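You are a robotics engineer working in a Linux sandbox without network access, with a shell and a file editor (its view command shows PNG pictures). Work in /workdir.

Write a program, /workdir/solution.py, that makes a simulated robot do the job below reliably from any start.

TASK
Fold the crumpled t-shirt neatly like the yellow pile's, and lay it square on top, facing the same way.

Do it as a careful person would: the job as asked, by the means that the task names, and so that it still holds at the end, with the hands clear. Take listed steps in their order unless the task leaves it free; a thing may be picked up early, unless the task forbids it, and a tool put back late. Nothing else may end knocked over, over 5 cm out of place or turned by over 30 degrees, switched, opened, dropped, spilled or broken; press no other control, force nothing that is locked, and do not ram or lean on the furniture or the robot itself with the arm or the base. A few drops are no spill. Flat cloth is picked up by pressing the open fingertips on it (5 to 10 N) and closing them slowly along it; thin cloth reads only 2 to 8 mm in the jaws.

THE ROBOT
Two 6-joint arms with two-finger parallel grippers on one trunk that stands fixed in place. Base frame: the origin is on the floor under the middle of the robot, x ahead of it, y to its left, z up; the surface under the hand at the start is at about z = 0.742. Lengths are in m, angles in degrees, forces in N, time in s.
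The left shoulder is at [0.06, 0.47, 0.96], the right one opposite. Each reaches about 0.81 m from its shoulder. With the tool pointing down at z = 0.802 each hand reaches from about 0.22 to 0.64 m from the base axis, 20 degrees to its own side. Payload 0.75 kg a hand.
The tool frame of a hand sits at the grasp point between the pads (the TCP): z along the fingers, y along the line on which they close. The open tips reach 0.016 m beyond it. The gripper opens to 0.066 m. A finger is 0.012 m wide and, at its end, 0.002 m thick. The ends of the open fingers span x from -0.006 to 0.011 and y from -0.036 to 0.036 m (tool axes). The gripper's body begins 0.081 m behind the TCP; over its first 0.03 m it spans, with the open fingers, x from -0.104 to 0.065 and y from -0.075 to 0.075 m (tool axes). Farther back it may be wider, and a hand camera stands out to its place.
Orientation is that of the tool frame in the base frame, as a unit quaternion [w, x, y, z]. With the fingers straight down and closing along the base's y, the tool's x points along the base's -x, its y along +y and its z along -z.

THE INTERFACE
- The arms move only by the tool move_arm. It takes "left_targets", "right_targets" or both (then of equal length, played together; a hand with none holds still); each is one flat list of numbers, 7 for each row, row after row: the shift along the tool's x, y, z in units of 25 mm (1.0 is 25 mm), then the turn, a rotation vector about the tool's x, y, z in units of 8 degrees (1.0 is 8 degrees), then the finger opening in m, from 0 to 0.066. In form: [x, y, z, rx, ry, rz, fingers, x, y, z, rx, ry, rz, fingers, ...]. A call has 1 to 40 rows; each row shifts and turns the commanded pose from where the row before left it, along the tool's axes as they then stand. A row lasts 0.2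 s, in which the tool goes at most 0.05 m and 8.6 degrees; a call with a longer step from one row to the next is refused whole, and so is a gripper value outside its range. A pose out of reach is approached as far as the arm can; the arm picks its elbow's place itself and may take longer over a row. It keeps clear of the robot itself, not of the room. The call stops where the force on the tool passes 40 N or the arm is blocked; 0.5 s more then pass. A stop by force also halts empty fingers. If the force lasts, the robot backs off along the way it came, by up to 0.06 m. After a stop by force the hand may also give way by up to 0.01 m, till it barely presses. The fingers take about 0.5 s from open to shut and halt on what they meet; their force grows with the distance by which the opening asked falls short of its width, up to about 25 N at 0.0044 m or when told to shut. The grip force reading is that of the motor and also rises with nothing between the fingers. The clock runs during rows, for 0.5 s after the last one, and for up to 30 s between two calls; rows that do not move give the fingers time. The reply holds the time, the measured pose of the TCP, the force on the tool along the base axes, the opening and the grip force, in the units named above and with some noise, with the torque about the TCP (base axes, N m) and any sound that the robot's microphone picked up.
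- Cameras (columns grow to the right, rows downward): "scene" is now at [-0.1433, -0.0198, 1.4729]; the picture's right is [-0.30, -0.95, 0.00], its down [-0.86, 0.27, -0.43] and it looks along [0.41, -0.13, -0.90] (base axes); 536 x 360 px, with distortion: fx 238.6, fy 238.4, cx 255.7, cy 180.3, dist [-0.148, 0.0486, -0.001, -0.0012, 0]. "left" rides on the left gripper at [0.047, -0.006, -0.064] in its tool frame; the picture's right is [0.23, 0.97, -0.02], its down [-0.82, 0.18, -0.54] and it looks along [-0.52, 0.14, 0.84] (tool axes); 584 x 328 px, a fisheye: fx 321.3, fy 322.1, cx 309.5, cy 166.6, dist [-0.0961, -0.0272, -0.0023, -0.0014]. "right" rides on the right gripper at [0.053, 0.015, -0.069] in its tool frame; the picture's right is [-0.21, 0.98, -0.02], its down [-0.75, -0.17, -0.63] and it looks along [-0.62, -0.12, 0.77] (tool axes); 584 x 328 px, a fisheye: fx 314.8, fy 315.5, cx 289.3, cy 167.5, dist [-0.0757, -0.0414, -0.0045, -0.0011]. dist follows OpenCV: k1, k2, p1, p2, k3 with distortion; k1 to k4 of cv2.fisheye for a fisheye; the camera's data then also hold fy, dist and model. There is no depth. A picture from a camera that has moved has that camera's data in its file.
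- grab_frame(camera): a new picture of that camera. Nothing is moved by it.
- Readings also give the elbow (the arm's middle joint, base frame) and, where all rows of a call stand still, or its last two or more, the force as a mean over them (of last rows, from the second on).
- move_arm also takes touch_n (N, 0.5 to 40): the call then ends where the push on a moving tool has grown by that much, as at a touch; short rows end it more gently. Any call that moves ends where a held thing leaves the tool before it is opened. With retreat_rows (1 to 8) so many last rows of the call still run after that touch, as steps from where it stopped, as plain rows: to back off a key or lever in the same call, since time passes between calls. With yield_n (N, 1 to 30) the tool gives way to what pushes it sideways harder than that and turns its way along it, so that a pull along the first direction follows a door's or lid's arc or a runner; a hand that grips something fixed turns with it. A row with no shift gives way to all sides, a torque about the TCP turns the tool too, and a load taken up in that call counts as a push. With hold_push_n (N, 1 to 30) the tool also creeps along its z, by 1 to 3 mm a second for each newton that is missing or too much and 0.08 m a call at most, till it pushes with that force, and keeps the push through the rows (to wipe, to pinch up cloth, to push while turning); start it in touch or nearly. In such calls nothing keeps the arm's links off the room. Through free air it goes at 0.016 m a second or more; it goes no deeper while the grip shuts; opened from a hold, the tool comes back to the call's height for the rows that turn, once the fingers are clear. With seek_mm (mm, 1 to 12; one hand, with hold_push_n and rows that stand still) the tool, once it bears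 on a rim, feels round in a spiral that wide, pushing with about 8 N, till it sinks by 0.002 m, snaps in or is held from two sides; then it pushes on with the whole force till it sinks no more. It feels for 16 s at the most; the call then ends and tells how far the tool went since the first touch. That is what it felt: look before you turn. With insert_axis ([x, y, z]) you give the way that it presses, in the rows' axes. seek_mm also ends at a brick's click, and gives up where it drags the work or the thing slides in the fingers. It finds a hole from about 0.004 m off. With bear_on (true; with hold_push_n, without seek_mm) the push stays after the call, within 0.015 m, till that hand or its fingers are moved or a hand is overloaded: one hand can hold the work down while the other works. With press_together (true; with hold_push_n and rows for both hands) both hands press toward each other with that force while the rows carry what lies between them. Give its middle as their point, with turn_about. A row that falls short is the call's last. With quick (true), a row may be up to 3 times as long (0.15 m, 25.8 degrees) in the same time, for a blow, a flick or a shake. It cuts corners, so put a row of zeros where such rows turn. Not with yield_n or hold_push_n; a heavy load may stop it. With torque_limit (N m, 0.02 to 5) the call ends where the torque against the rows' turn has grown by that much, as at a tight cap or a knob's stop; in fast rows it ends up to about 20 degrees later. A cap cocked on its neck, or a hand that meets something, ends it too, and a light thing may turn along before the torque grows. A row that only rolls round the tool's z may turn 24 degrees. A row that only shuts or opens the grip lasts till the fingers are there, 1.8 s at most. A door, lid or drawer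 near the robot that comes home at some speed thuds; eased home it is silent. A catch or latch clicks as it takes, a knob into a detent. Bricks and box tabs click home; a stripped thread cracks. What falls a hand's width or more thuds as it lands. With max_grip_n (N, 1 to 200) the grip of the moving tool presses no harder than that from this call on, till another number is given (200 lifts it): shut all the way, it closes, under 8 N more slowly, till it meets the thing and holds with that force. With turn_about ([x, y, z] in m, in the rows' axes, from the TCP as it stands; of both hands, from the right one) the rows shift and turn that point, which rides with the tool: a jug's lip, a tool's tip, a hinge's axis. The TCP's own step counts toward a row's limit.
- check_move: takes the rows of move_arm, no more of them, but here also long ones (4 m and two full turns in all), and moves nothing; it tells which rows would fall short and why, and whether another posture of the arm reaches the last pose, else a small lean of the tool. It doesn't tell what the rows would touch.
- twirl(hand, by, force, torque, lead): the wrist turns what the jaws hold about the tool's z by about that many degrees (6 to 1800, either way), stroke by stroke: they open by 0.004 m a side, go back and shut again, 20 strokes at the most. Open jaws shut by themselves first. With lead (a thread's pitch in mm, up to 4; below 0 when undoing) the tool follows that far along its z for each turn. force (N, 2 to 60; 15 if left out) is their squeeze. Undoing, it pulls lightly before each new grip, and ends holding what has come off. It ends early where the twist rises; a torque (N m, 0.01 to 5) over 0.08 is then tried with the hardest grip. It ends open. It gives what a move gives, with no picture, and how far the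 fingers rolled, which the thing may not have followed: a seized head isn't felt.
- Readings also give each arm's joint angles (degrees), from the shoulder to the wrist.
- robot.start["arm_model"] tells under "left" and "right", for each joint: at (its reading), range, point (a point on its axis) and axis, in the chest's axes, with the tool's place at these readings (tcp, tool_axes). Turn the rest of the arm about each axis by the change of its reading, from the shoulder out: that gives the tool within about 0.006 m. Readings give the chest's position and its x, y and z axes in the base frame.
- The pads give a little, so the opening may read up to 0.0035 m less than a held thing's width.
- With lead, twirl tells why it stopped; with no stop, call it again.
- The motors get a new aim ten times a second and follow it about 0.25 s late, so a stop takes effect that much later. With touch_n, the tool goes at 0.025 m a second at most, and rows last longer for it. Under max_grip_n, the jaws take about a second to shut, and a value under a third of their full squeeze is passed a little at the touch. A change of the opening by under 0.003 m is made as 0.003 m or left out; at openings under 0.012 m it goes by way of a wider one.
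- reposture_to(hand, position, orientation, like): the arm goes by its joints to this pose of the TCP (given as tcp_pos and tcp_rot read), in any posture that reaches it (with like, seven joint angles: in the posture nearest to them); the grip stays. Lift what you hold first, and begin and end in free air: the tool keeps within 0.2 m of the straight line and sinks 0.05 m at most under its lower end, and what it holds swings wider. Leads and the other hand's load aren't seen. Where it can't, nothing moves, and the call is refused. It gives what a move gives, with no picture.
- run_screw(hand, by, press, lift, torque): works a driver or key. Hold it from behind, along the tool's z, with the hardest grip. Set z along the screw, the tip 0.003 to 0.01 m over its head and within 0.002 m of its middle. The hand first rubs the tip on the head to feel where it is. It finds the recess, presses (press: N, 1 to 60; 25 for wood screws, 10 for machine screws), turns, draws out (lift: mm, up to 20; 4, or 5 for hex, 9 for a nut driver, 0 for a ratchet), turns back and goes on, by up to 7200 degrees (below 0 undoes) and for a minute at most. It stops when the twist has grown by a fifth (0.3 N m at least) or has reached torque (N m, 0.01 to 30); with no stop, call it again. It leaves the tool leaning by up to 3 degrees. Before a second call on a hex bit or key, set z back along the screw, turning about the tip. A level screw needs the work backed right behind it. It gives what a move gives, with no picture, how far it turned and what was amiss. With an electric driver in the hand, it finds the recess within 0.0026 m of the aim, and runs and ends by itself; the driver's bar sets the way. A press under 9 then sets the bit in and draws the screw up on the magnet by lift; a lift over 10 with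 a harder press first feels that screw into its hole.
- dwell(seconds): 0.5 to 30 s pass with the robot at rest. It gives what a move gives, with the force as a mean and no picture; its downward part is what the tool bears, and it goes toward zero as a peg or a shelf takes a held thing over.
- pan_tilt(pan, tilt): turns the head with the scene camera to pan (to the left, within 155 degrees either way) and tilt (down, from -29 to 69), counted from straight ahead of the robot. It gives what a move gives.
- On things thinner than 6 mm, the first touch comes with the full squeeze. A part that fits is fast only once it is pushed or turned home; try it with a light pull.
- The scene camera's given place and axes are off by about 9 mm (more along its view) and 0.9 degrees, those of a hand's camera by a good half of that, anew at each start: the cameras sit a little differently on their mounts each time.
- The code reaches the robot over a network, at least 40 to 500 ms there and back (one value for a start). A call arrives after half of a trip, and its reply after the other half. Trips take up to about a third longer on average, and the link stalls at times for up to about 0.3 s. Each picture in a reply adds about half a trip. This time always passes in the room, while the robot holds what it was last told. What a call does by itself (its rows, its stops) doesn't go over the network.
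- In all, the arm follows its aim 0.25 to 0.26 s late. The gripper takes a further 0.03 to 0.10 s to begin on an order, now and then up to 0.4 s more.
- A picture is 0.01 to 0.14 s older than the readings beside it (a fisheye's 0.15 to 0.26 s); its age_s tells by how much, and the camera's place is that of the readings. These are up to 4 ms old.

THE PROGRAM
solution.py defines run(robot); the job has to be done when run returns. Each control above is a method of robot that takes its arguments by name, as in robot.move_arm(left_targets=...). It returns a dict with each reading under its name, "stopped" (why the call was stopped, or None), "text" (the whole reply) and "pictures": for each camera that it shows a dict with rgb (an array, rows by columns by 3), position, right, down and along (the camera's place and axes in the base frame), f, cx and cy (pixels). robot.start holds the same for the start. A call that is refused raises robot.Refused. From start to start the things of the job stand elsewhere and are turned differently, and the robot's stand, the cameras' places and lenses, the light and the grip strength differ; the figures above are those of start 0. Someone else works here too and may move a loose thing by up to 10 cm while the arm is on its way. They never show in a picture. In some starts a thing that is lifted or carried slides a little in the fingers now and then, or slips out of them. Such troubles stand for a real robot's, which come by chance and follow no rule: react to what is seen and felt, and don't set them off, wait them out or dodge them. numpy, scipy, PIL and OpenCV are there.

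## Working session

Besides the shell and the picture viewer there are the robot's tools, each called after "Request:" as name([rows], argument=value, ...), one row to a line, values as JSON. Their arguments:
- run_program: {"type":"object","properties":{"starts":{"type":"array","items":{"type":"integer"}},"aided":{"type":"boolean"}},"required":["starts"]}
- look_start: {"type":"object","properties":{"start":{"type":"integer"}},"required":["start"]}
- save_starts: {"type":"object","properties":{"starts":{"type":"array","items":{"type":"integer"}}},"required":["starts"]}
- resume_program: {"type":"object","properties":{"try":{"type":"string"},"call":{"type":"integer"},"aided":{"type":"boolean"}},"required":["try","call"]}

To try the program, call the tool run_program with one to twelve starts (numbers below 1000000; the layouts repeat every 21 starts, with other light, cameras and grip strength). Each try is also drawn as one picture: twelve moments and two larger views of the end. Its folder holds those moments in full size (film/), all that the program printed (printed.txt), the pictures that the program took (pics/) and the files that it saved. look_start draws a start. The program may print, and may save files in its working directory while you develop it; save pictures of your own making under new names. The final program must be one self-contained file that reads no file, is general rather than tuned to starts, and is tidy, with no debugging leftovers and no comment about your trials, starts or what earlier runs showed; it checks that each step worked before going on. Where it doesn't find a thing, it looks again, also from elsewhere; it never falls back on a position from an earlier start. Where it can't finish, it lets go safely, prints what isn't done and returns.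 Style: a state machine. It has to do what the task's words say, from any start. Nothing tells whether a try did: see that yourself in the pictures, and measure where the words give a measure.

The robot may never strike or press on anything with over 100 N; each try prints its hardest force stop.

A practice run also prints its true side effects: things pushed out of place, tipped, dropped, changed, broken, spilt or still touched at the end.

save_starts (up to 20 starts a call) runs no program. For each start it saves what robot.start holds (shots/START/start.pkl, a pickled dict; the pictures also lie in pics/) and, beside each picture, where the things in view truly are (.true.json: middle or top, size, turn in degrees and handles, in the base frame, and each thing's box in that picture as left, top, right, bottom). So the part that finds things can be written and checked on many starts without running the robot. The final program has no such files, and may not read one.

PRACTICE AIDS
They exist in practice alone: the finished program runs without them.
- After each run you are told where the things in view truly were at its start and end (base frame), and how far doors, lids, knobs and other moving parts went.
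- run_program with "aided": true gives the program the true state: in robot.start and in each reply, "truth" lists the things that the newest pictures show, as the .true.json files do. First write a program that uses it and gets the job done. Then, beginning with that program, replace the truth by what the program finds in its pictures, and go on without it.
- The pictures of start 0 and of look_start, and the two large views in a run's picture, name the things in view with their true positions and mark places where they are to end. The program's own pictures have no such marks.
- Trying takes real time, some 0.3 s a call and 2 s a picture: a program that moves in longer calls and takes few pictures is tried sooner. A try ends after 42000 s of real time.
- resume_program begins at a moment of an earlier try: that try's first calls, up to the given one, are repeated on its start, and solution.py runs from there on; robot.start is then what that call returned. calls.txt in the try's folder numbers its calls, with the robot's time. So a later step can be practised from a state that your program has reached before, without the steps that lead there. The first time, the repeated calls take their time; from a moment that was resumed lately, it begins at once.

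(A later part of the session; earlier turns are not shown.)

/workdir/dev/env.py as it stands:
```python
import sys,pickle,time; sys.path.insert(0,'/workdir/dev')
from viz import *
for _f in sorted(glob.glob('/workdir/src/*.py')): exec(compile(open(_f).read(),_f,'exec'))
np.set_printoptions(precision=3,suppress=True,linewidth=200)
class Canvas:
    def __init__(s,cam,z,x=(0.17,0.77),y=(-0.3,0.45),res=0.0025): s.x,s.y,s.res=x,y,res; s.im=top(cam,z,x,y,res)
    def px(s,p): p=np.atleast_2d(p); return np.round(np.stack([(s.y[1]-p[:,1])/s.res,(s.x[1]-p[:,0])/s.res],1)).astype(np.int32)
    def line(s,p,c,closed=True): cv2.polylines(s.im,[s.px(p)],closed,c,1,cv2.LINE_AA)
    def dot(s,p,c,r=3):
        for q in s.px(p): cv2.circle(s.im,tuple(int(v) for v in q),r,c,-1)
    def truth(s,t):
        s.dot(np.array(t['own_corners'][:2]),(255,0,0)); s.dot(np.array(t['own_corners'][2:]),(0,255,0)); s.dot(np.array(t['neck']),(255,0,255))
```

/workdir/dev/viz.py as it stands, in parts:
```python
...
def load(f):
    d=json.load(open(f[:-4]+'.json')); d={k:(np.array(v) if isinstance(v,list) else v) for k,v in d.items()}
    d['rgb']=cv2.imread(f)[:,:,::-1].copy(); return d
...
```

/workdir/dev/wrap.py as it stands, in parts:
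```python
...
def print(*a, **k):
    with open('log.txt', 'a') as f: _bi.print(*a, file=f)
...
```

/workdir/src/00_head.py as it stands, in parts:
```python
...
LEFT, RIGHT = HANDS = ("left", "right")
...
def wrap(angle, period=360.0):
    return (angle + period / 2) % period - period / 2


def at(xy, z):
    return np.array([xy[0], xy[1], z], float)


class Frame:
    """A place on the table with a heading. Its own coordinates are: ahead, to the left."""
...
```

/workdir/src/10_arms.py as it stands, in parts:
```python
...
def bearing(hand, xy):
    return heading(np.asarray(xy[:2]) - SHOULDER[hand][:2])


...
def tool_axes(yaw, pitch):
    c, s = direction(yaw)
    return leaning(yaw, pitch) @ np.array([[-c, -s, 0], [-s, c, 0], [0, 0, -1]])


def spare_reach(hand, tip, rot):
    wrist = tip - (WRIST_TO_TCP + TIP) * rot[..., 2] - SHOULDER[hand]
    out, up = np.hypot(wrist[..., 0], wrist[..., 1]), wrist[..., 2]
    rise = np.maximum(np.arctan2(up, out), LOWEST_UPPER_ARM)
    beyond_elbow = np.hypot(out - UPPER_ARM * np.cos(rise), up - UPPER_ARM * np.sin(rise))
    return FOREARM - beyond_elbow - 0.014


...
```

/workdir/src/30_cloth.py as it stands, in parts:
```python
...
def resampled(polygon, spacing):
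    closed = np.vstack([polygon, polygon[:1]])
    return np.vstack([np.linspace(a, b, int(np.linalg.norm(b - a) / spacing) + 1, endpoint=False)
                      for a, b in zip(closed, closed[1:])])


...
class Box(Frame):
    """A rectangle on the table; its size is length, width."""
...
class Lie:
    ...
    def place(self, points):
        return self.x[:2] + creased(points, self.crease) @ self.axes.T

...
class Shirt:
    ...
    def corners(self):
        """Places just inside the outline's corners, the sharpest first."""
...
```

View /workdir/m1.png

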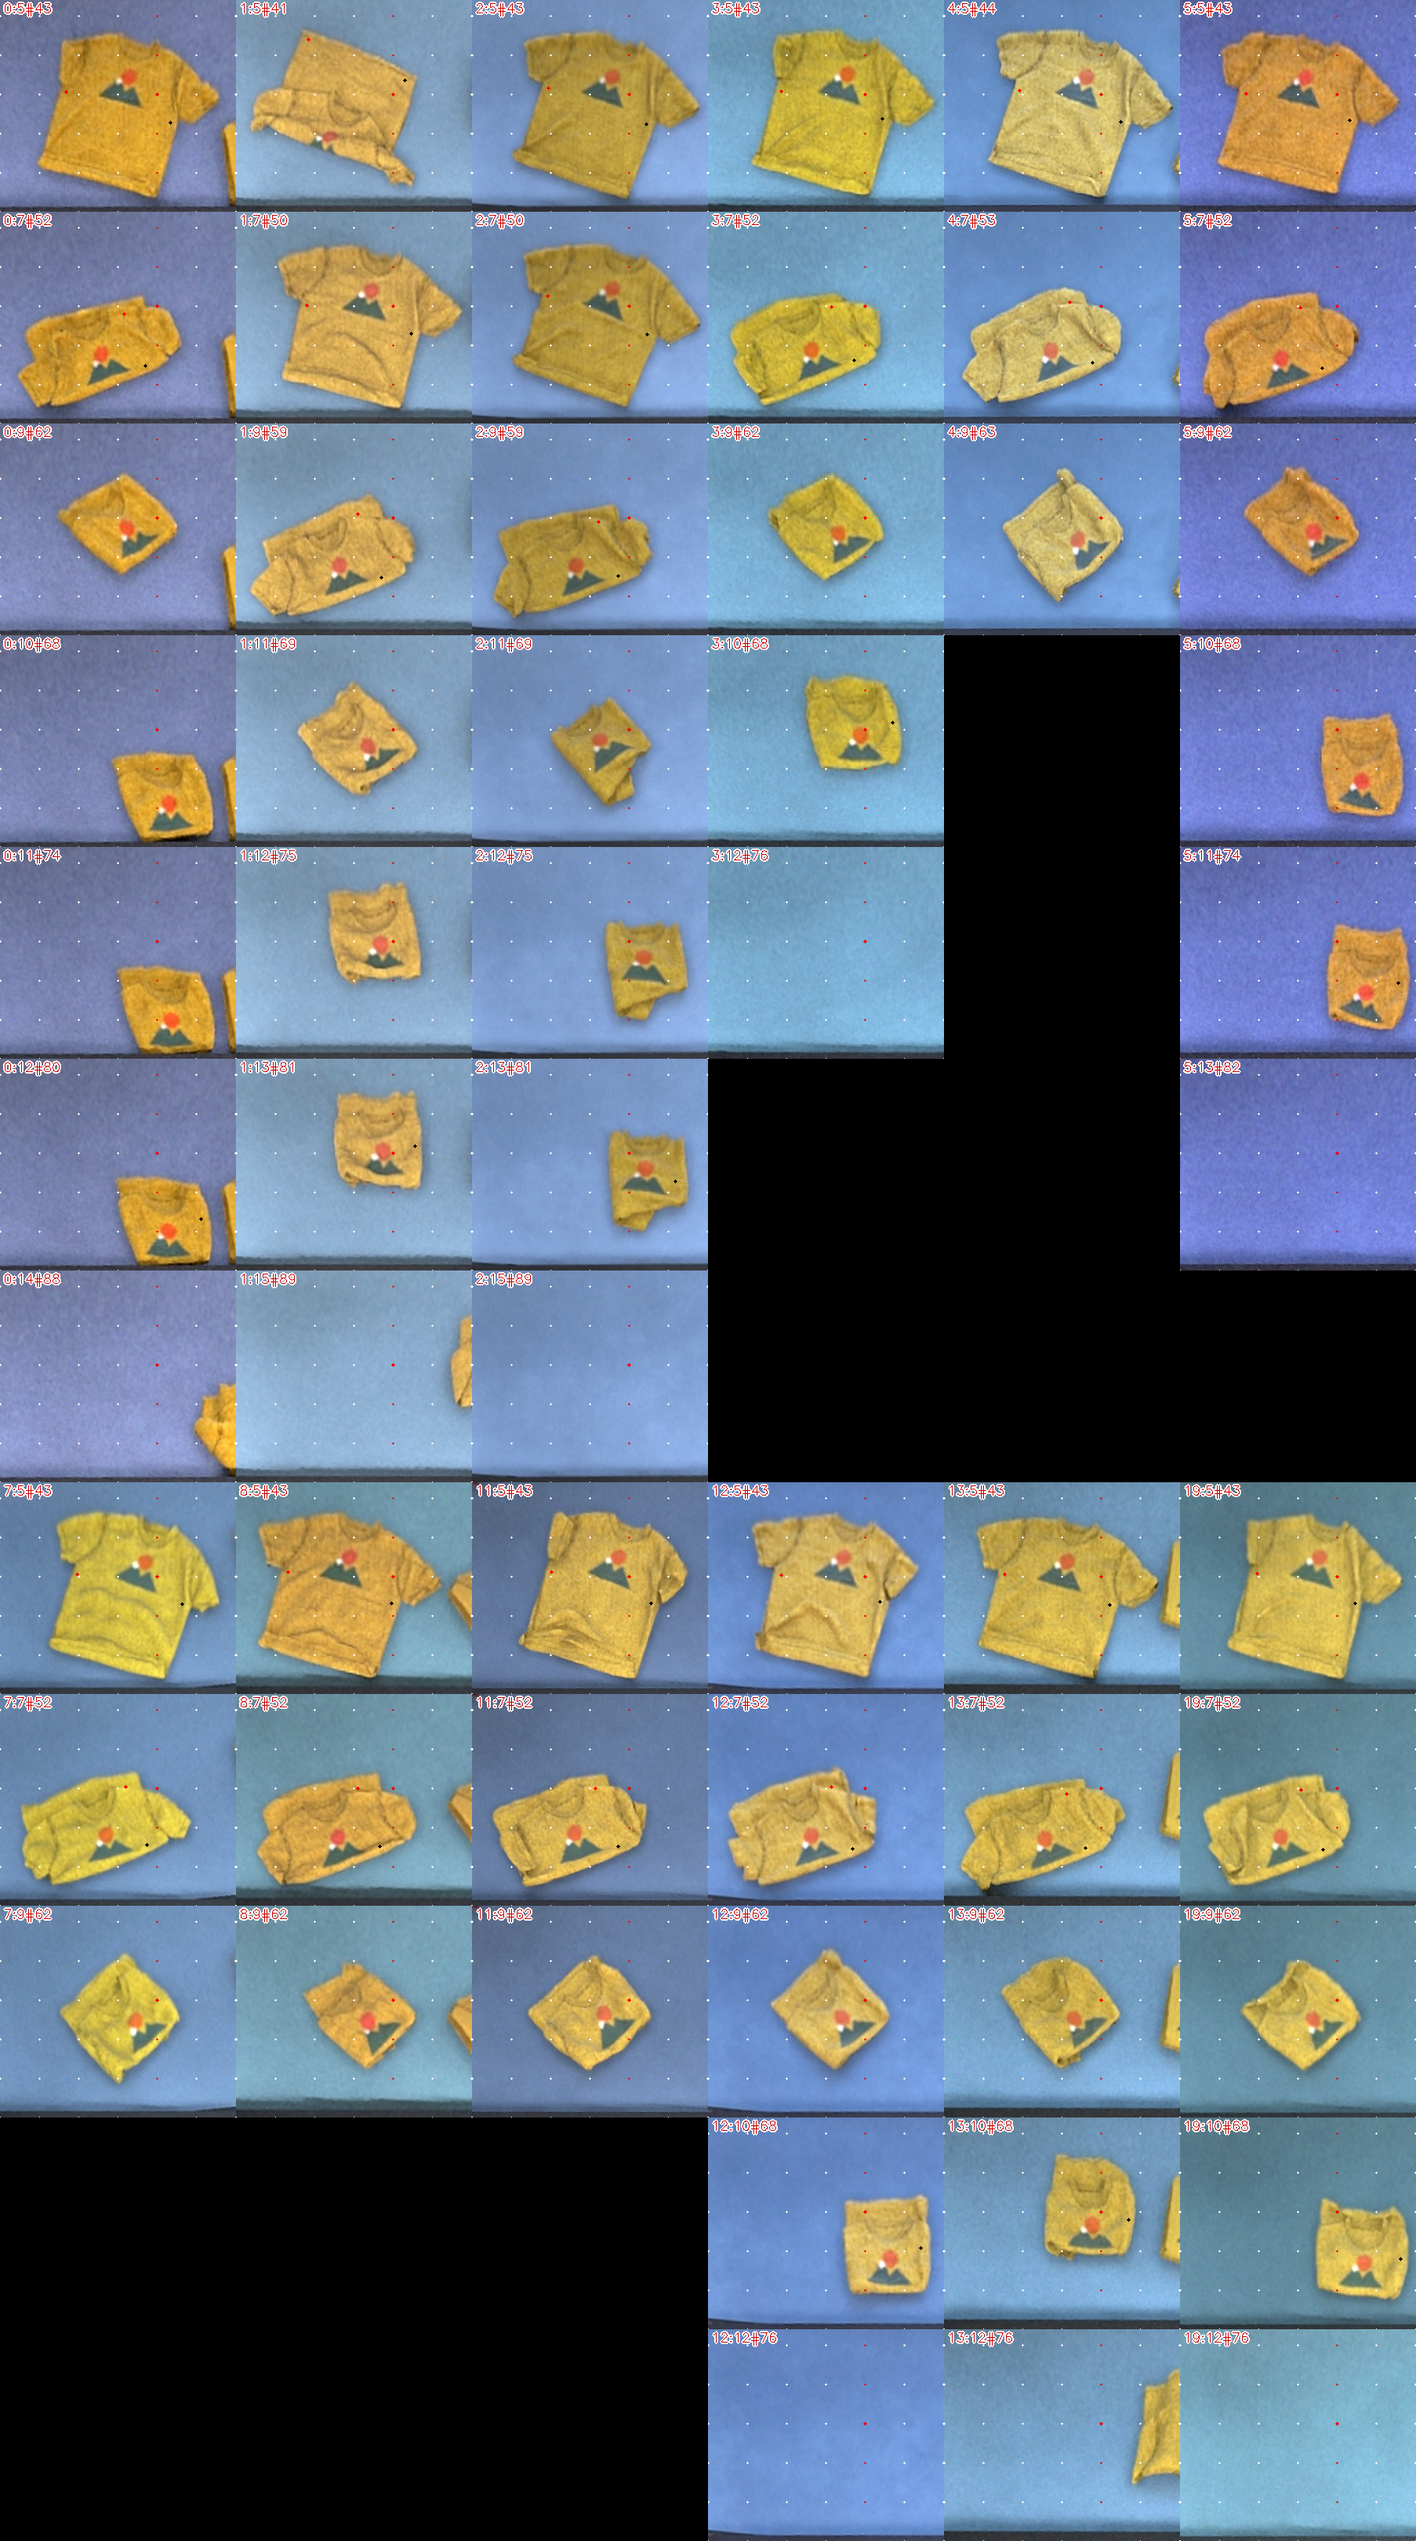

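View /workdir/runs/033_start12/film.png

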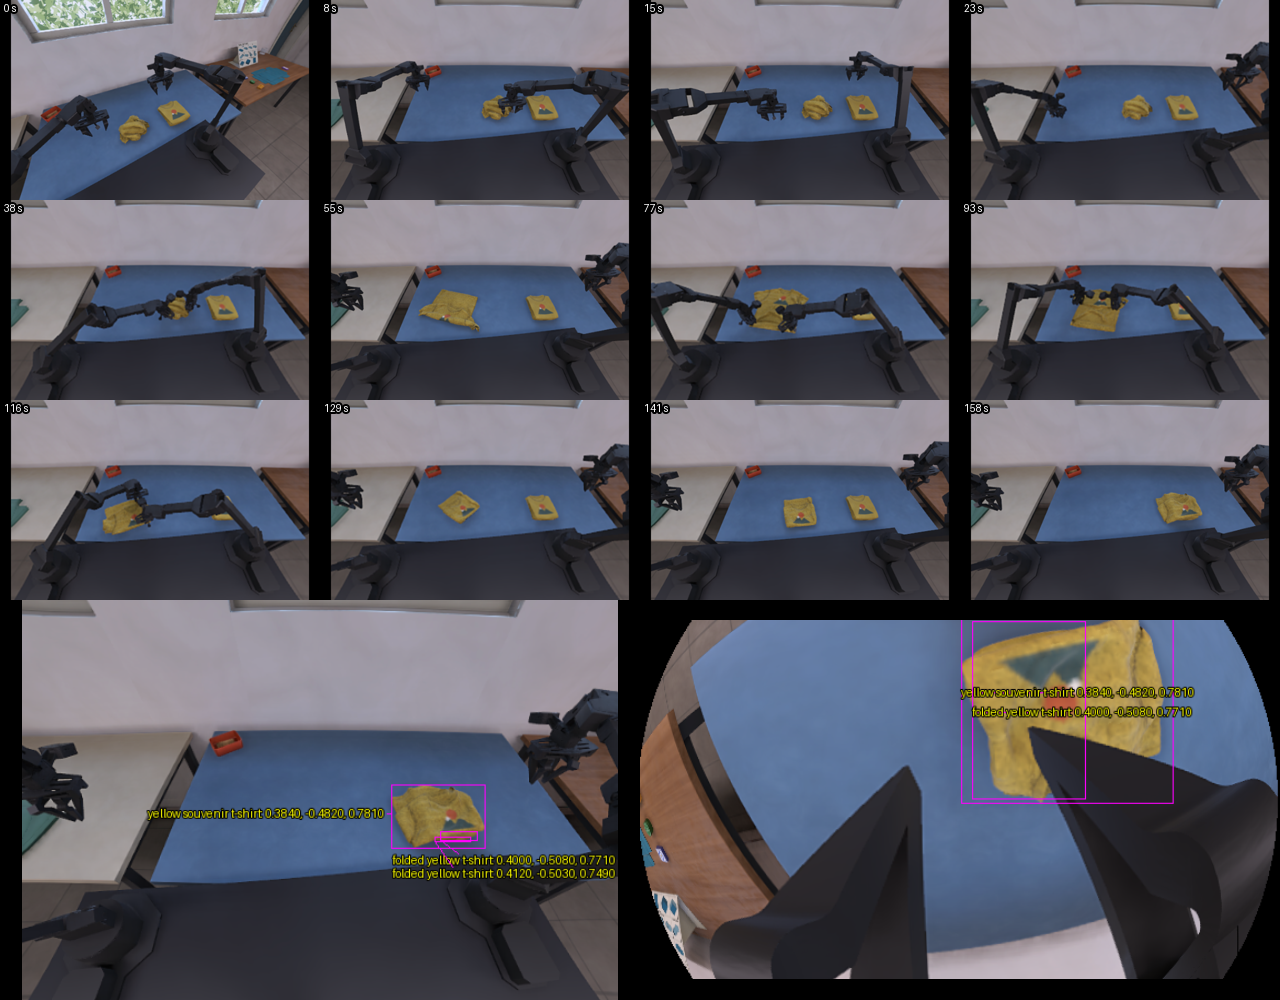

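```bash
cd /workdir && cat dev/end.py; cat dev/pick.py; cat runs/033_start12/log.txt | sed -n '/STATE fold_in_half/,$p' | cut -c1-220
```

```text
import sys; sys.path.insert(0,'/workdir/dev')
from viz import *
ims=[]
for r in sys.argv[1:]:
    a=cv2.imread(sorted(glob.glob(f'runs/{r}/film/*.png'))[-1]); f=cv2.imread(f'runs/{r}/film.png')
    ims+=[cv2.resize(a[110:290,130:490],(800,400),interpolation=cv2.INTER_CUBIC),f[600:,640:]]
sheet(ims,2,'m1.png')
# pick.py RUNDIR:ev ... : large top views of chosen events
import sys; sys.path.insert(0,'/workdir/dev')
from env import *
ims=[]
res=float(os.environ.get('RES',0.001)); X=eval(os.environ.get('X','(0.2,0.72)')); Y=eval(os.environ.get('Y','(-0.22,0.38)'))
for a in sys.argv[1:]:
    r,i=a.split(':'); r=r.replace('_','_start'); ev=pickle.load(open(f'runs/{r}/ev.pkl','rb')); i=int(i); e=ev[i]
    cv=Canvas(e['cam'],e['zt']+float(os.environ.get('DZ',0.012)),x=X,y=Y,res=res)
    g=np.percentile(cv.im,99); cv.im=np.clip(cv.im*(230/g),0,255).astype(np.uint8)
    lab(cv.im,f'{a}#{e["n"]}'); ims.append(cv.im)
    for t in (e['truth'] or []):
        if 'own_corners' in t and t.get('lies_open') is not None and os.environ.get('T'): cv.truth(t); print(a,{k:t[k] for k in ('corners','own_corners','neck','top_z')},e['zt'])
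    for e2 in ev[i%len(ev)+1:]:
        if e2['kind']=='pic': break
        if e2['kind']=='pinch':
            for h,g in e2['grips'].items():
                if g is not None: cv.dot(g[0] if isinstance(g,tuple) else g[:2],(0,0,255) if h=='left' else (0,0,0),3)
sheet(ims,int(os.environ.get('COLS',3)),'m1.png')
STATE fold_in_half call 43 wall 1150
  pinch {'left': array([   0.504,    0.213,    0.74 , -104.995,    0.   ,    0.035,    0.   ]), 'right': array([ 0.436, -0.039,  0.74 , 75.005,  0.   ,  0.035,  0.   ])} () {}
  #44 t=84.5 w=1152 rows=8 {'quick': True} 
       l goal [   0.504    0.213    0.84  -104.995    0.   ] err [-3.  3. -9.] F [-2.3, 1.1, -0.8] w 0.035 0.0 J [30, 38, 0, 74, 0, 69, -75]
       r goal [ 0.436 -0.039  0.84  75.005  0.   ] err [  4.  -3. -10.] F [-3.7, -3.2, 0.3] w 0.035 0.1 J [48, 55, 0, 42, 0, 85, -26]
  #45 t=85.6 w=1155 rows=2  
       l goal [   0.504    0.213    0.77  -104.995    0.   ] err [ 0.  2. -4.] F [0.2, -0.2, 1.5] w 0.035 0.0 J [30, 45, 0, 75, 0, 60, -75]
       r goal [ 0.436 -0.039  0.77  75.005  0.   ] err [ 4. -3. -4.] F [0.9, 0.4, -0.3] w 0.035 0.1 J [48, 58, 0, 48, 0, 74, -26]
  #46 t=86.7 w=1180 rows=2  
       l goal [   0.501    0.213    0.746 -104.995    0.   ] err [ 1.  3. -3.] F [1.1, -0.3, 1.4] w 0.035 0.1 J [30, 47, 0, 76, 0, 57, -75]
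       r goal [ 0.431 -0.038  0.746 75.005  0.   ] err [ 6. -7. -4.] F [1.0, 1.0, 1.8] w 0.035 0.0 J [48, 59, 0, 51, 0, 70, -26]
  #47 t=93.4 w=1378 rows=6 {'hold_push_n': 6} 
       l goal [   0.501    0.213    0.746 -104.995    0.   ] err [ 2.  2. -5.] F [-1.4, 0.5, 7.6] w 0.0035 19.3 J [30, 47, 0, 76, 0, 57, -75]
       r goal [ 0.431 -0.038  0.746 75.005  0.   ] err [ 7. -5. -5.] F [1.7, 2.8, 7.2] w 0.0042 4.2 J [48, 59, 0, 51, 0, 70, -26]
  #48 t=96.4 w=1465 rows=11  
       l goal [  0.48    0.33    1.005 -70.671   0.   ] err [ -3.  -3. -19.] F [0.5, 0.0, -1.3] w 0.0035 19.3 J [18, 18, 0, 76, 0, 88, -53]
       r goal [  0.572   0.077   1.005 109.329   0.   ] err [ -6.   4. -28.] F [0.1, 0.9, -1.2] w 0.0021 21.8 J [47, 52, 0, 38, 0, 37, -62]
  #49 t=99.5 w=1551 rows=12  
       l goal [  0.264   0.251   0.762 -70.671   0.   ] err [ 0.  0. -2.] F [0.9, 0.0, 0.4] w 0.0035 18.3 J [46, 16, 0, 132, 0, 32, -24]
       r goal [  0.356  -0.001   0.762 109.329   0.   ] err [ -7.  -4. -15.] F [2.6, 3.4, -0.2] w 0.0021 22.1 J [58, 55, 0, 60, 0, 68, -52]
  #50 t=101.0 w=1583 rows=3  
       l goal [  0.264   0.251   0.832 -70.671   0.   ] err [ -5.   4. -11.] F [0.0, -0.7, -1.0] w 0.0304 0.0 J [46, 6, 0, 130, 0, 45, -24]
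       r goal [  0.356  -0.001   0.832 109.329   0.   ] err [ -9.  -5. -22.] F [0.0, 0.7, -1.5] w 0.0301 0.1 J [58, 49, 0, 58, 0, 76, -52]
STATE assess call 50 wall 1583
  #51 t=103.5 w=1590 rows=9 {'quick': True} 
       l goal [0.27 0.52 1.04 0.   0.  ] err [-5. -1. -8.] F [-0.8, -0.2, -0.9] w 0.0304 0.1 J [-14, -27, 0, 118, 0, 90, -15]
       r goal [ 0.27 -0.6   1.06  0.    0.  ] err [-2.  7. -1.] F [-1.4, 1.5, -1.1] w 0.0301 0.0 J [-31, -21, 0, 108, 0, 94, -31]
  picture 7 call #52 look/_bp2
STATE fold_sides call 52 wall 1591
  pinch {'left': array([ 0.505,  0.087,  0.74 , 14.31 ,  4.   ,  0.055,  0.   ]), 'right': array([ 0.347,  0.031,  0.74 , 19.31 , 18.   ,  0.055,  0.   ])} () {}
  #53 t=106.6 w=1593 rows=9 {'quick': True} 
       l goal [ 0.505  0.087  0.84  14.31   4.   ] err [ -4.   2. -10.] F [-3.8, 3.1, 0.4] w 0.0553 0.1 J [41, 56, 0, 41, -3, 82, 56]
       r goal [ 0.347  0.031  0.84  19.31  18.   ] err [-5. -6. -6.] F [-1.7, -2.9, -0.2] w 0.0549 0.0 J [65, 41, 0, 70, -14, 58, 51]
  #54 t=107.7 w=1597 rows=2  
       l goal [ 0.505  0.087  0.77  14.31   4.   ] err [-3.  1. -6.] F [0.3, -0.9, 0.9] w 0.0553 0.1 J [41, 60, 0, 46, -3, 73, 56]
       r goal [ 0.347  0.031  0.77  19.31  18.   ] err [-2. -3.  0.] F [1.3, 0.1, 0.8] w 0.0549 0.0 J [65, 48, 0, 71, -16, 51, 54]
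  #55 t=108.9 w=1622 rows=2  
       l goal [ 0.505  0.087  0.749 14.31   4.   ] err [-4.  1. -6.] F [-1.5, 0.9, 3.2] w 0.0553 0.0 J [41, 62, 0, 46, -3, 70, 56]
       r goal [ 0.347  0.032  0.743 19.31  18.   ] err [-3. -4.  0.] F [-0.8, -3.1, 3.6] w 0.0549 0.0 J [65, 50, 0, 71, -17, 48, 55]
  #56 t=115.7 w=1818 rows=6 {'hold_push_n': 6} 
       l goal [ 0.505  0.087  0.749 14.31   4.   ] err [-1.  1. -7.] F [1.9, -2.3, 7.2] w 0.0038 22.1 J [41, 62, 0, 46, -4, 70, 56]
       r goal [ 0.347  0.032  0.743 19.31  18.   ] err [-3.  0. -1.] F [-1.5, -2.3, 7.1] w 0.007 8.3 J [65, 51, 0, 70, -17, 47, 56]
  #57 t=118.6 w=1911 rows=11  
       l goal [ 0.561  0.093  1.09  37.02   0.   ] err [  0.  -4. -25.] F [0.5, -0.4, -1.2] w 0.0038 22.1 J [37, 38, 0, 35, 0, 76, 73]
       r goal [ 0.432 -0.023  1.09  42.02   0.   ] err [  3.   6. -26.] F [-0.1, 0.8, -1.6] w 0.0066 7.5 J [50, 36, 0, 34, 0, 89, 8]
  #58 t=121.9 w=2013 rows=13  
       l goal [ 0.367  0.309  0.905 37.02   0.   ] err [-3. -4. -5.] F [1.6, -0.4, -1.0] w 0.0038 22.3 J [27, 5, 0, 113, 0, 64, 64]
       r goal [ 0.238  0.192  0.905 42.02   0.   ] err [ 1. -3. -8.] F [-0.1, -0.6, -0.6] w 0.0066 7.2 J [75, 53, 0, 38, 0, 60, 32]
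  #59 t=125.0 w=2125 rows=12  
       l goal [ 0.575  0.078  0.768 37.02   0.   ] err [-4.  2. -1.] F [-1.2, 0.9, 1.0] w 0.0038 22.3 J [37, 62, 0, 43, 0, 59, 73]
       r goal [ 0.445 -0.038  0.768 42.02   0.   ] err [ -2.  -2. -11.] F [1.1, 2.6, 0.5] w 0.0066 7.1 J [48, 61, 0, 45, 0, 75, 6]
  #60 t=126.5 w=2176 rows=3  
       l goal [ 0.558  0.091  0.835 37.02   0.   ] err [ -7.   4. -24.] F [0.0, -0.6, -1.2] w 0.0297 0.1 J [37, 59, 0, 38, 0, 74, 74]
       r goal [ 0.445 -0.038  0.838 42.02   0.   ] err [ -6.  -6. -26.] F [-0.6, -0.4, -1.2] w 0.0304 0.0 J [48, 57, 0, 42, 0, 84, 6]
STATE assess call 60 wall 2176
  #61 t=129.2 w=2187 rows=9 {'quick': True} 
       l goal [0.27 0.52 1.04 0.   0.  ] err [ 1. -7.  1.] F [0.8, 1.2, 0.5] w 0.0297 0.1 J [-13, -26, 0, 116, 0, 91, -12]
       r goal [ 0.27 -0.6   1.06  0.    0.  ] err [ 2.  8. -9.] F [0.1, 0.5, -1.2] w 0.0304 0.1 J [-30, -20, 0, 109, 0, 92, -30]
  picture 9 call #62 look/_bp2
BOX [0.465 0.084] 43.9 [0.234 0.214] sun [-0.029 -0.009] fill 0.955
STATE line_up call 62 wall 2189
  #63 t=132.3 w=2191 rows=9 {'quick': True} 
       l goal [  0.444   0.135   0.842 -42.554  30.   ] err [-7.  4. -3.] F [-1.5, 0.5, 0.5] w 0.0157 0.1 J [40, 22, 0, 108, 3, 22, -5]
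       r goal [ 0.486  0.034  0.842 87.446 30.   ] err [ -3.  -6. -13.] F [-2.4, -2.6, -0.1] w 0.0154 0.1 J [43, 56, 0, 46, 23, 60, -52]
  #64 t=133.8 w=2205 rows=4  
       l goal [  0.444   0.135   0.752 -42.554  30.   ] err [-2.  2.  2.] F [0.7, -1.1, 1.0] w 0.0157 0.0 J [40, 33, 0, 108, 8, 8, -10]
       r goal [ 0.486  0.034  0.752 87.446 30.   ] err [ 1. -1.  0.] F [-0.2, -0.9, 5.0] w 0.0154 0.1 J [43, 63, 0, 48, 27, 50, -58]
  #65 t=137.4 w=2346 rows=14 {'hold_push_n': 3} 
       l goal [  0.428  -0.01    0.752 -87.446  30.   ] err [-3.  8.  0.] F [-2.5, 1.9, 2.6] w 0.0157 0.1 J [45, 49, 0, 75, 33, 38, -65]
       r goal [ 0.386 -0.111  0.752 42.554 30.   ] err [18. 21. -3.] F [3.0, 3.6, 13.2] w 0.0154 0.1 J [49, 34, 0, 110, -40, 4, 45]
  #66 t=138.8 w=2403 rows=3  
       l goal [  0.423   0.034   0.812 -87.446  30.   ] err [ -3.  -6. -12.] F [2.4, -2.4, 0.0] w 0.0157 0.2 J [43, 40, 0, 83, 33, 41, -68]
       r goal [ 0.379 -0.113  0.809 42.554 30.   ] err [-10. -12. -28.] F [1.0, 1.2, -1.5] w 0.0154 0.1 J [50, 25, 0, 116, -16, 15, 22]
STATE assess call 66 wall 2403
  #67 t=141.2 w=2412 rows=8 {'quick': True} 
       l goal [0.27 0.52 1.04 0.   0.  ] err [  1.  -4. -10.] F [-0.8, 0.4, -0.3] w 0.0157 0.0 J [-14, -26, 0, 118, 1, 89, -15]
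       r goal [ 0.27 -0.6   1.06  0.    0.  ] err [-2.  9.  1.] F [-1.3, 1.9, -1.0] w 0.0154 0.1 J [-28, -21, 0, 108, -3, 94, -29]
  picture 10 call #68 look/_bp2
STATE stack call 68 wall 2413
  pinch {'right': array([ 0.407, -0.142,  0.74 , -1.232,  0.   ,  0.066,  0.   ])} () {}
  #69 t=143.8 w=2415 rows=7 {'quick': True} 
       r goal [ 0.407 -0.142  0.84  -1.232  0.   ] err [-16. -10. -23.] F [-1.1, -1.9, 0.5] w 0.0661 0.1 J [44, 33, 0, 86, -1, 65, 44]
  #70 t=144.9 w=2422 rows=2  
       r goal [ 0.407 -0.142  0.77  -1.232  0.   ] err [-14.  -9. -18.] F [0.3, 1.1, 1.8] w 0.0661 0.1 J [44, 40, 0, 88, -1, 56, 45]
  #71 t=146.0 w=2456 rows=2  
       r goal [ 0.42  -0.134  0.76  -1.232  0.   ] err [-17.  -8. -13.] F [-3.3, -4.3, 12.1] w 0.0655 0.0 J [44, 42, 0, 85, -1, 56, 45]
  #72 t=148.7 w=2543 rows=6 {'hold_push_n': 6} 
       r goal [ 0.42  -0.134  0.76  -1.232  0.   ] err [-15.  -8. -13.] F [-1.4, -1.0, 6.7] w 0.0073 17.6 J [43, 42, 0, 84, -1, 57, 45]
  #73 t=154.4 w=2698 rows=25  
       r goal [ 0.397 -0.585  0.805 -1.232  0.   ] err [-3.  2. -5.] F [-1.3, 2.3, -0.4] w 0.007 17.1 J [-28, 21, 0, 113, 17, 54, -37]
  #74 t=155.9 w=2730 rows=3  
       r goal [ 0.396 -0.604  0.872 -1.232  0.   ] err [ -5.   3. -16.] F [0.0, -0.4, -0.9] w 0.035 0.0 J [-30, 16, 0, 108, 15, 66, -36]
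STATE inspect call 74 wall 2730
  #75 t=157.4 w=2731 rows=4 {'quick': True} 
       r goal [ 0.27 -0.6   1.06  0.    0.  ] err [  3.  -1. -14.] F [0.0, 1.3, -0.9] w 0.035 0.1 J [-32, -19, 0, 109, 1, 91, -32]
  picture 12 call #76 inspect/_bp2
RESULT [-0.002 -0.   ] 4.387102493405564 [0.234 0.214]
```

```bash
cd /workdir
X="(0.15,0.7)" Y="(-0.68,-0.05)" RES=0.0014 DZ=0.055 COLS=4 python3 dev/pick.py 033_0:14 033_1:15 033_2:15 033_3:12 033_5:13 033_12:12 033_13:12 033_19:12; python3 -c "
import json
p=json.load(open('dev/piles.json'))
print(p)"; cat dev/ids.py; cat dev/mock.py; cat dev/ed.py
```

```text
{'0': [[0.323, -0.268], 7.0], '1': [[0.505, -0.301], -5.0], '2': [[0.445, -0.505], 2.0], '4': [[0.351, -0.306], -28.0], '5': [[0.386, -0.427], -3.0], '6': [[0.321, -0.427], -19.0], '8': [[0.424, -0.266], 34.0], '9': [[0.392, -0.302], 10.0], '10': [[0.323, -0.483], -24.0], '11': [[0.47, -0.344], -5.0], '12': [[0.4, -0.508], -2.0], '13': [[0.463, -0.258], -10.0], '14': [[0.465, -0.431], -15.0], '15': [[0.329, -0.289], 19.0], '16': [[0.339, -0.306], 4.0], '17': [[0.463, -0.401], -7.0], '18': [[0.403, -0.37], -6.0], '19': [[0.304, -0.479], -13.0]}
_IDS = {2386: 0, 2381: 1, 2841: 2, 2405: 3, 2930: 4, 2500: 5, 2892: 6, 2910: 7, 2333: 8, 3140: 9, 2324: 10, 3333: 11, 2319: 12, 2758: 13, 2957: 14, 3066: 15, 2673: 16, 3117: 17, 2559: 18, 2766: 19}
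def which(robot): return _IDS.get(int(robot.start['pictures']['scene']['f'] * 10 + 0.5), -1)
# mock.py RUN:ev ... : runs solution.py's Job on a kinematic stand-in that shows these pictures in turn
import sys,pickle,os,numpy as np
from scipy.spatial.transform import Rotation
os.makedirs('/tmp/mock',exist_ok=True)
pics=[pickle.load(open(f'/workdir/runs/{a.split(":")[0].replace("_","_start")}/ev.pkl','rb'))[int(a.split(':')[1])] for a in sys.argv[1:]]
G={}; exec(compile(open('/workdir/solution.py').read(),'/workdir/solution.py','exec'),G); os.chdir('/tmp/mock')
if os.path.exists('log.txt'): os.remove('log.txt')
class R:
    class Refused(Exception): pass
    start=pickle.load(open('/workdir/shots/0/start.pkl','rb'))
    def __init__(s): s.r={k:v for k,v in s.start.items() if k!='pictures'}; s.r.update(stopped=None,text=''); s.i=0
    def move_arm(s,**k):
        for h in ('left','right'):
            if h+'_targets' not in k: continue
            w,x,y,z=s.r[h+'_tcp_rot']; rot=Rotation.from_quat([x,y,z,w]); p=np.array(s.r[h+'_tcp_pos']); rows=np.reshape(k[h+'_targets'],(-1,7))
            for row in rows:
                q=3 if k.get('quick') else 1
                assert np.linalg.norm(row[:3])*0.025<=0.05*q and np.linalg.norm(row[3:6])*8<=8.6*q and 0<=row[6]<=0.066
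                p=p+rot.apply(row[:3]*0.025); rot=rot*Rotation.from_rotvec(row[3:6]*8,degrees=True)
            x,y,z,w=rot.as_quat(); s.r.update({h+'_tcp_pos':p,h+'_tcp_rot':[w,x,y,z],h+'_gripper_width':max(row[6],0.004)})
        s.r['t']=round(s.r['t']+0.2*len(rows)+0.6,1); return dict(s.r)
    def grab_frame(s,camera):
        s.i+=1; return dict(s.r,pictures={'scene':pics[s.i-1]['cam']})
    def pan_tilt(s,**k): return dict(s.r)
e=pics[0]
def survey(self):
    b=self.bench; b.cam,b.table_z,b.pile_height=e['cam'],e['zt'],e['ph']; self.surveyed=True; return self.assess
G['Job'].survey=survey
G['run'](R()); print(open('log.txt').read())
def sub(path, old, new):
    path='/workdir/'+path; s=open(path).read(); assert s.count(old)==1, (path, old, s.count(old)); open(path,'w').write(s.replace(old,new))
def cut(path, start, stop, new):
    path='/workdir/'+path; s=open(path).read(); assert s.count(start)==1,(start,s.count(start)); i=s.index(start); j=s.index(stop,i+1) if stop else len(s); open(path,'w').write(s[:i]+new+s[j:])
H,A,K,C,B,J=('src/00_head.py','src/10_arms.py','src/20_camera.py','src/30_cloth.py','src/40_bench.py','src/50_job.py')
```

View /workdir/m1.png

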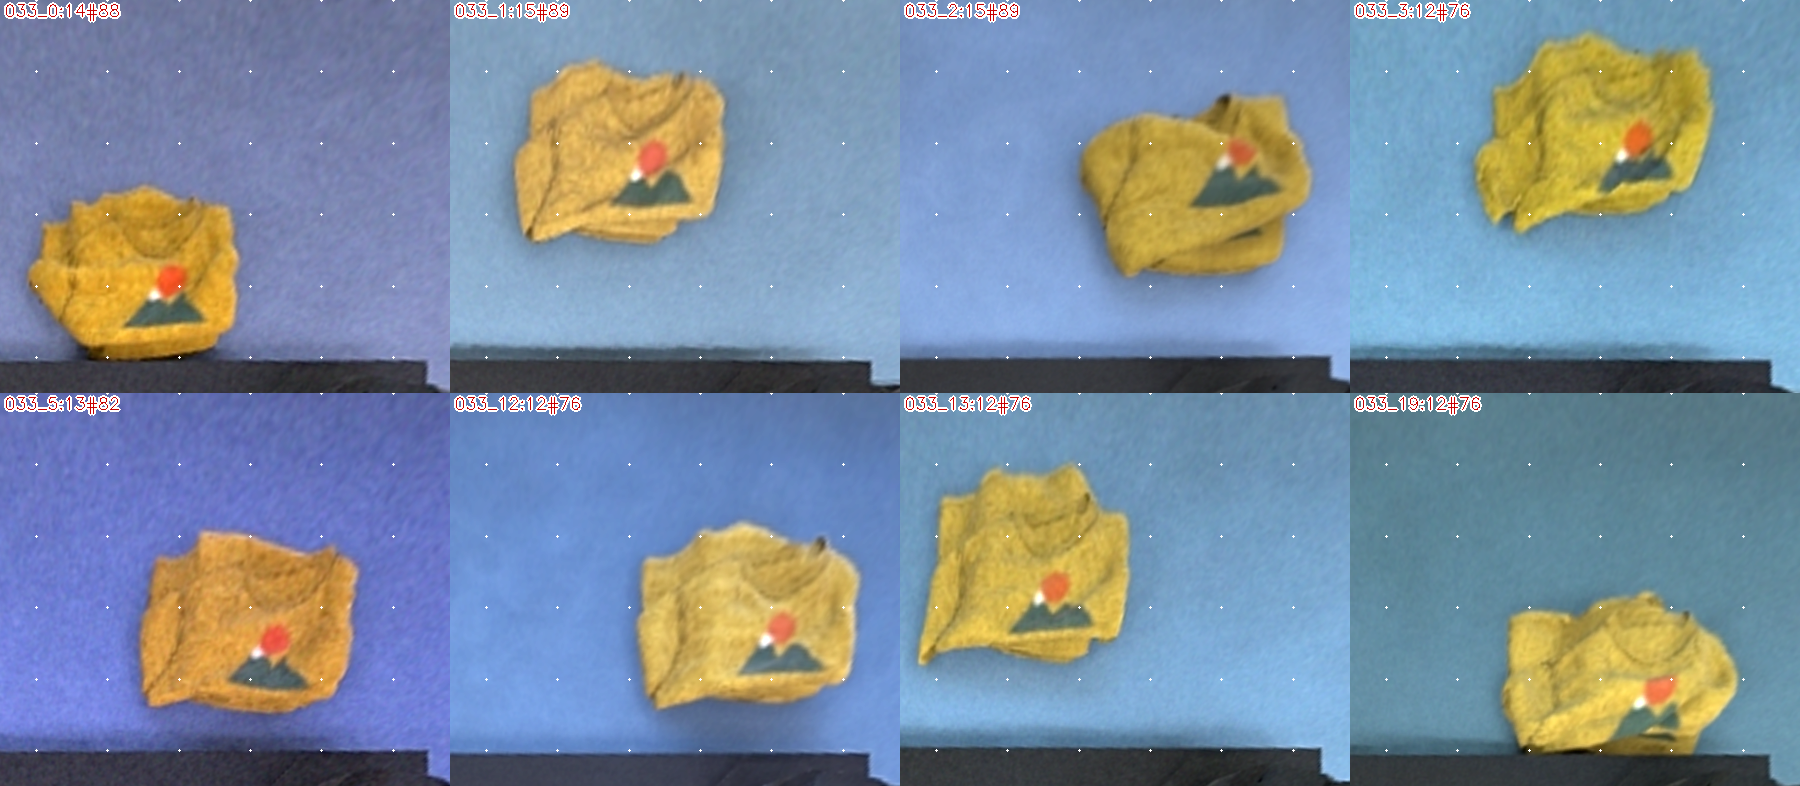

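```bash
cd /workdir && mkdir -p old/v033 && cp src/*.py old/v033/ && cat dev/env.py && cat dev/t11.py | head -20 && cat > dev/geo.py <<'EOF'
import sys; sys.path.insert(0,'/workdir/dev')
from env import *
from scipy.optimize import differential_evolution
ZT=0.742
def lean(h,xy,z):
    tip=at(xy,ZT+z); a=np.arange(0,100,2.); s=spare_reach(h,tip,tool_axes(bearing(h,xy),a)); b=s.argmax()+1
    return np.interp(0,np.maximum.accumulate(s[:b]),a[:b])-min(s.max(),0)*1000
def pick(h,xy,yaw,dev):
    tip=at(xy,ZT); a=np.arange(0,70,2.); b=bearing(h,xy); y=b+wrap(yaw-b,180); y=y-np.clip(y-b,-dev,dev)
    s=spare_reach(h,tip,tool_axes(y,a)); k=s.argmax()+1
    return np.interp(0,np.maximum.accumulate(s[:k]),a[:k])-min(s.max(),0)*1000
half=np.array([(0,.155),(.06,.23),(.15,.22),(.21,.16),(.225,.05)]); half=np.vstack([half,half[::-1]*[1,-1]])
def ev(x,th):
    S=Frame(x[:2],x[2]); P=Box(x[3:5],th,(0.229,0.189))
    W=S.place([0,-.135]); d={}
    d['relR']=(lean(RIGHT,W,.022)-26)/10; d['Wx']=(0.265-W[0])/.01
    d['startL']=(lean(LEFT,S.place([.22,.135]),.23)-45)/15
    d['pickR']=(pick(RIGHT,S.place([.18,-.09]),x[2],15)-18)/10
    d['pickL']=(pick(LEFT,S.place([.02,-.09]),x[2],15)-18)/10
    f=P.place([-.09,-.085]); d['finL']=(lean(LEFT,f,.07)-22)/10; d['finx']=(0.27-f[0])/.015
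    d['backR']=(lean(RIGHT,P.place([.075,.2]),.205)-45)/15; d['backL']=(lean(LEFT,P.place([-.09,.2]),.205)-45)/15
    sp=S.place(half).astype(np.float32)
    d['gap']=(0.02+max(cv2.pointPolygonTest(sp,tuple(map(float,p)),True) for p in resampled(P.corners,0.01)))/.015
    d['edge']=(0.225-P.corners[:,0].min())/.015
    return d
for th in (30,15,0,-15,-30,-40,-50,-60,-75):
    r=differential_evolution(lambda x:max(ev(x,th).values()),[(.25,.5),(.05,.4),(-90,10),(.3,.6),(-.25,.05)],seed=1,maxiter=50,popsize=10,polish=False)
    print(th,np.round(r.x,3),round(r.fun,2),{k:round(float(v),1) for k,v in ev(r.x,th).items()})
EOF
python3 dev/geo.py
```

```text
import sys,pickle,time; sys.path.insert(0,'/workdir/dev')
from viz import *
for _f in sorted(glob.glob('/workdir/src/*.py')): exec(compile(open(_f).read(),_f,'exec'))
np.set_printoptions(precision=3,suppress=True,linewidth=200)
class Canvas:
    def __init__(s,cam,z,x=(0.17,0.77),y=(-0.3,0.45),res=0.0025): s.x,s.y,s.res=x,y,res; s.im=top(cam,z,x,y,res)
    def px(s,p): p=np.atleast_2d(p); return np.round(np.stack([(s.y[1]-p[:,1])/s.res,(s.x[1]-p[:,0])/s.res],1)).astype(np.int32)
    def line(s,p,c,closed=True): cv2.polylines(s.im,[s.px(p)],closed,c,1,cv2.LINE_AA)
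    def dot(s,p,c,r=3):
        for q in s.px(p): cv2.circle(s.im,tuple(int(v) for v in q),r,c,-1)
    def truth(s,t):
        s.dot(np.array(t['own_corners'][:2]),(255,0,0)); s.dot(np.array(t['own_corners'][2:]),(0,255,0)); s.dot(np.array(t['neck']),(255,0,255))
# t11.py RUN_s:ev ... : shirt objects for quick checks (import sh_of)
import sys; sys.path.insert(0,'/workdir/dev')
from env import *
def sh_of(a,dz=0.006):
    r,i=a.split(':'); e=pickle.load(open(f'/workdir/runs/{r.replace("_","_start")}/ev.pkl','rb'))[int(i)]
    v=TopView(e['cam'],e['zt']+dz); P=Box(*e['pile'][:2],FOLDED_SIZE)
    return Shirt(v,v.cloth(grown(P.cover(v,e['zt'],e['zt']+0.04),2))[0]),e
if __name__=='__main__':
    for a in sys.argv[1:]:
        sh,e=sh_of(a); print(a,round(sh.area,4),sh.sun is not None,sh.waist() is not None)
30 [  0.367   0.286 -59.04    0.445  -0.035] 1.54 {'relR': 1.5, 'Wx': 1.4, 'startL': -1.8, 'pickR': 1.3, 'pickL': -1.8, 'finL': 1.5, 'finx': -9.3, 'backR': 0.1, 'backL': -3.0, 'gap': 1.5, 'edge': -4.9}
15 [  0.372   0.274 -59.57    0.346  -0.089] 1.06 {'relR': 1.1, 'Wx': 0.9, 'startL': -1.6, 'pickR': 0.7, 'pickL': -1.8, 'finL': 1.0, 'finx': -0.7, 'backR': -1.1, 'backL': -3.0, 'gap': 1.0, 'edge': 0.9}
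0 [  0.374   0.264 -58.039   0.351  -0.103] 0.63 {'relR': 0.6, 'Wx': 0.5, 'startL': -1.5, 'pickR': 0.6, 'pickL': -1.8, 'finL': 0.6, 'finx': 0.6, 'backR': -1.0, 'backL': -3.0, 'gap': 0.6, 'edge': -0.7}
-15 [  0.377   0.258 -58.631   0.372  -0.123] 0.47 {'relR': 0.5, 'Wx': 0.4, 'startL': -1.5, 'pickR': 0.3, 'pickL': -1.8, 'finL': 0.5, 'finx': 0.5, 'backR': -0.9, 'backL': -3.0, 'gap': 0.5, 'edge': -0.8}
-30 [  0.377   0.258 -57.927   0.384  -0.153] 0.46 {'relR': 0.4, 'Wx': 0.2, 'startL': -1.4, 'pickR': 0.4, 'pickL': -1.8, 'finL': 0.5, 'finx': 0.4, 'backR': -1.1, 'backL': -3.0, 'gap': 0.5, 'edge': -0.8}
-40 [  0.377   0.252 -58.218   0.453  -0.142] 0.24 {'relR': 0.2, 'Wx': 0.2, 'startL': -1.4, 'pickR': 0.1, 'pickL': -1.8, 'finL': 0.2, 'finx': -3.9, 'backR': -0.1, 'backL': -2.2, 'gap': 0.2, 'edge': -5.3}
-50 [  0.381   0.242 -57.59    0.43   -0.161] -0.08 {'relR': -0.1, 'Wx': -0.2, 'startL': -1.3, 'pickR': -0.1, 'pickL': -1.8, 'finL': -0.1, 'finx': -2.5, 'backR': -0.8, 'backL': -1.6, 'gap': -0.1, 'edge': -4.0}
-60 [  0.383   0.229 -56.911   0.453  -0.156] -0.45 {'relR': -0.5, 'Wx': -0.5, 'startL': -1.1, 'pickR': -0.5, 'pickL': -1.8, 'finL': -0.4, 'finx': -4.3, 'backR': -0.6, 'backL': -0.8, 'gap': -0.5, 'edge': -5.9}
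-75 [  0.383   0.228 -57.487   0.382  -0.176] -0.42 {'relR': -0.5, 'Wx': -0.4, 'startL': -1.1, 'pickR': -0.6, 'pickL': -1.8, 'finL': -1.3, 'finx': -0.4, 'backR': -2.2, 'backL': -0.4, 'gap': -0.5, 'edge': -2.4}
```

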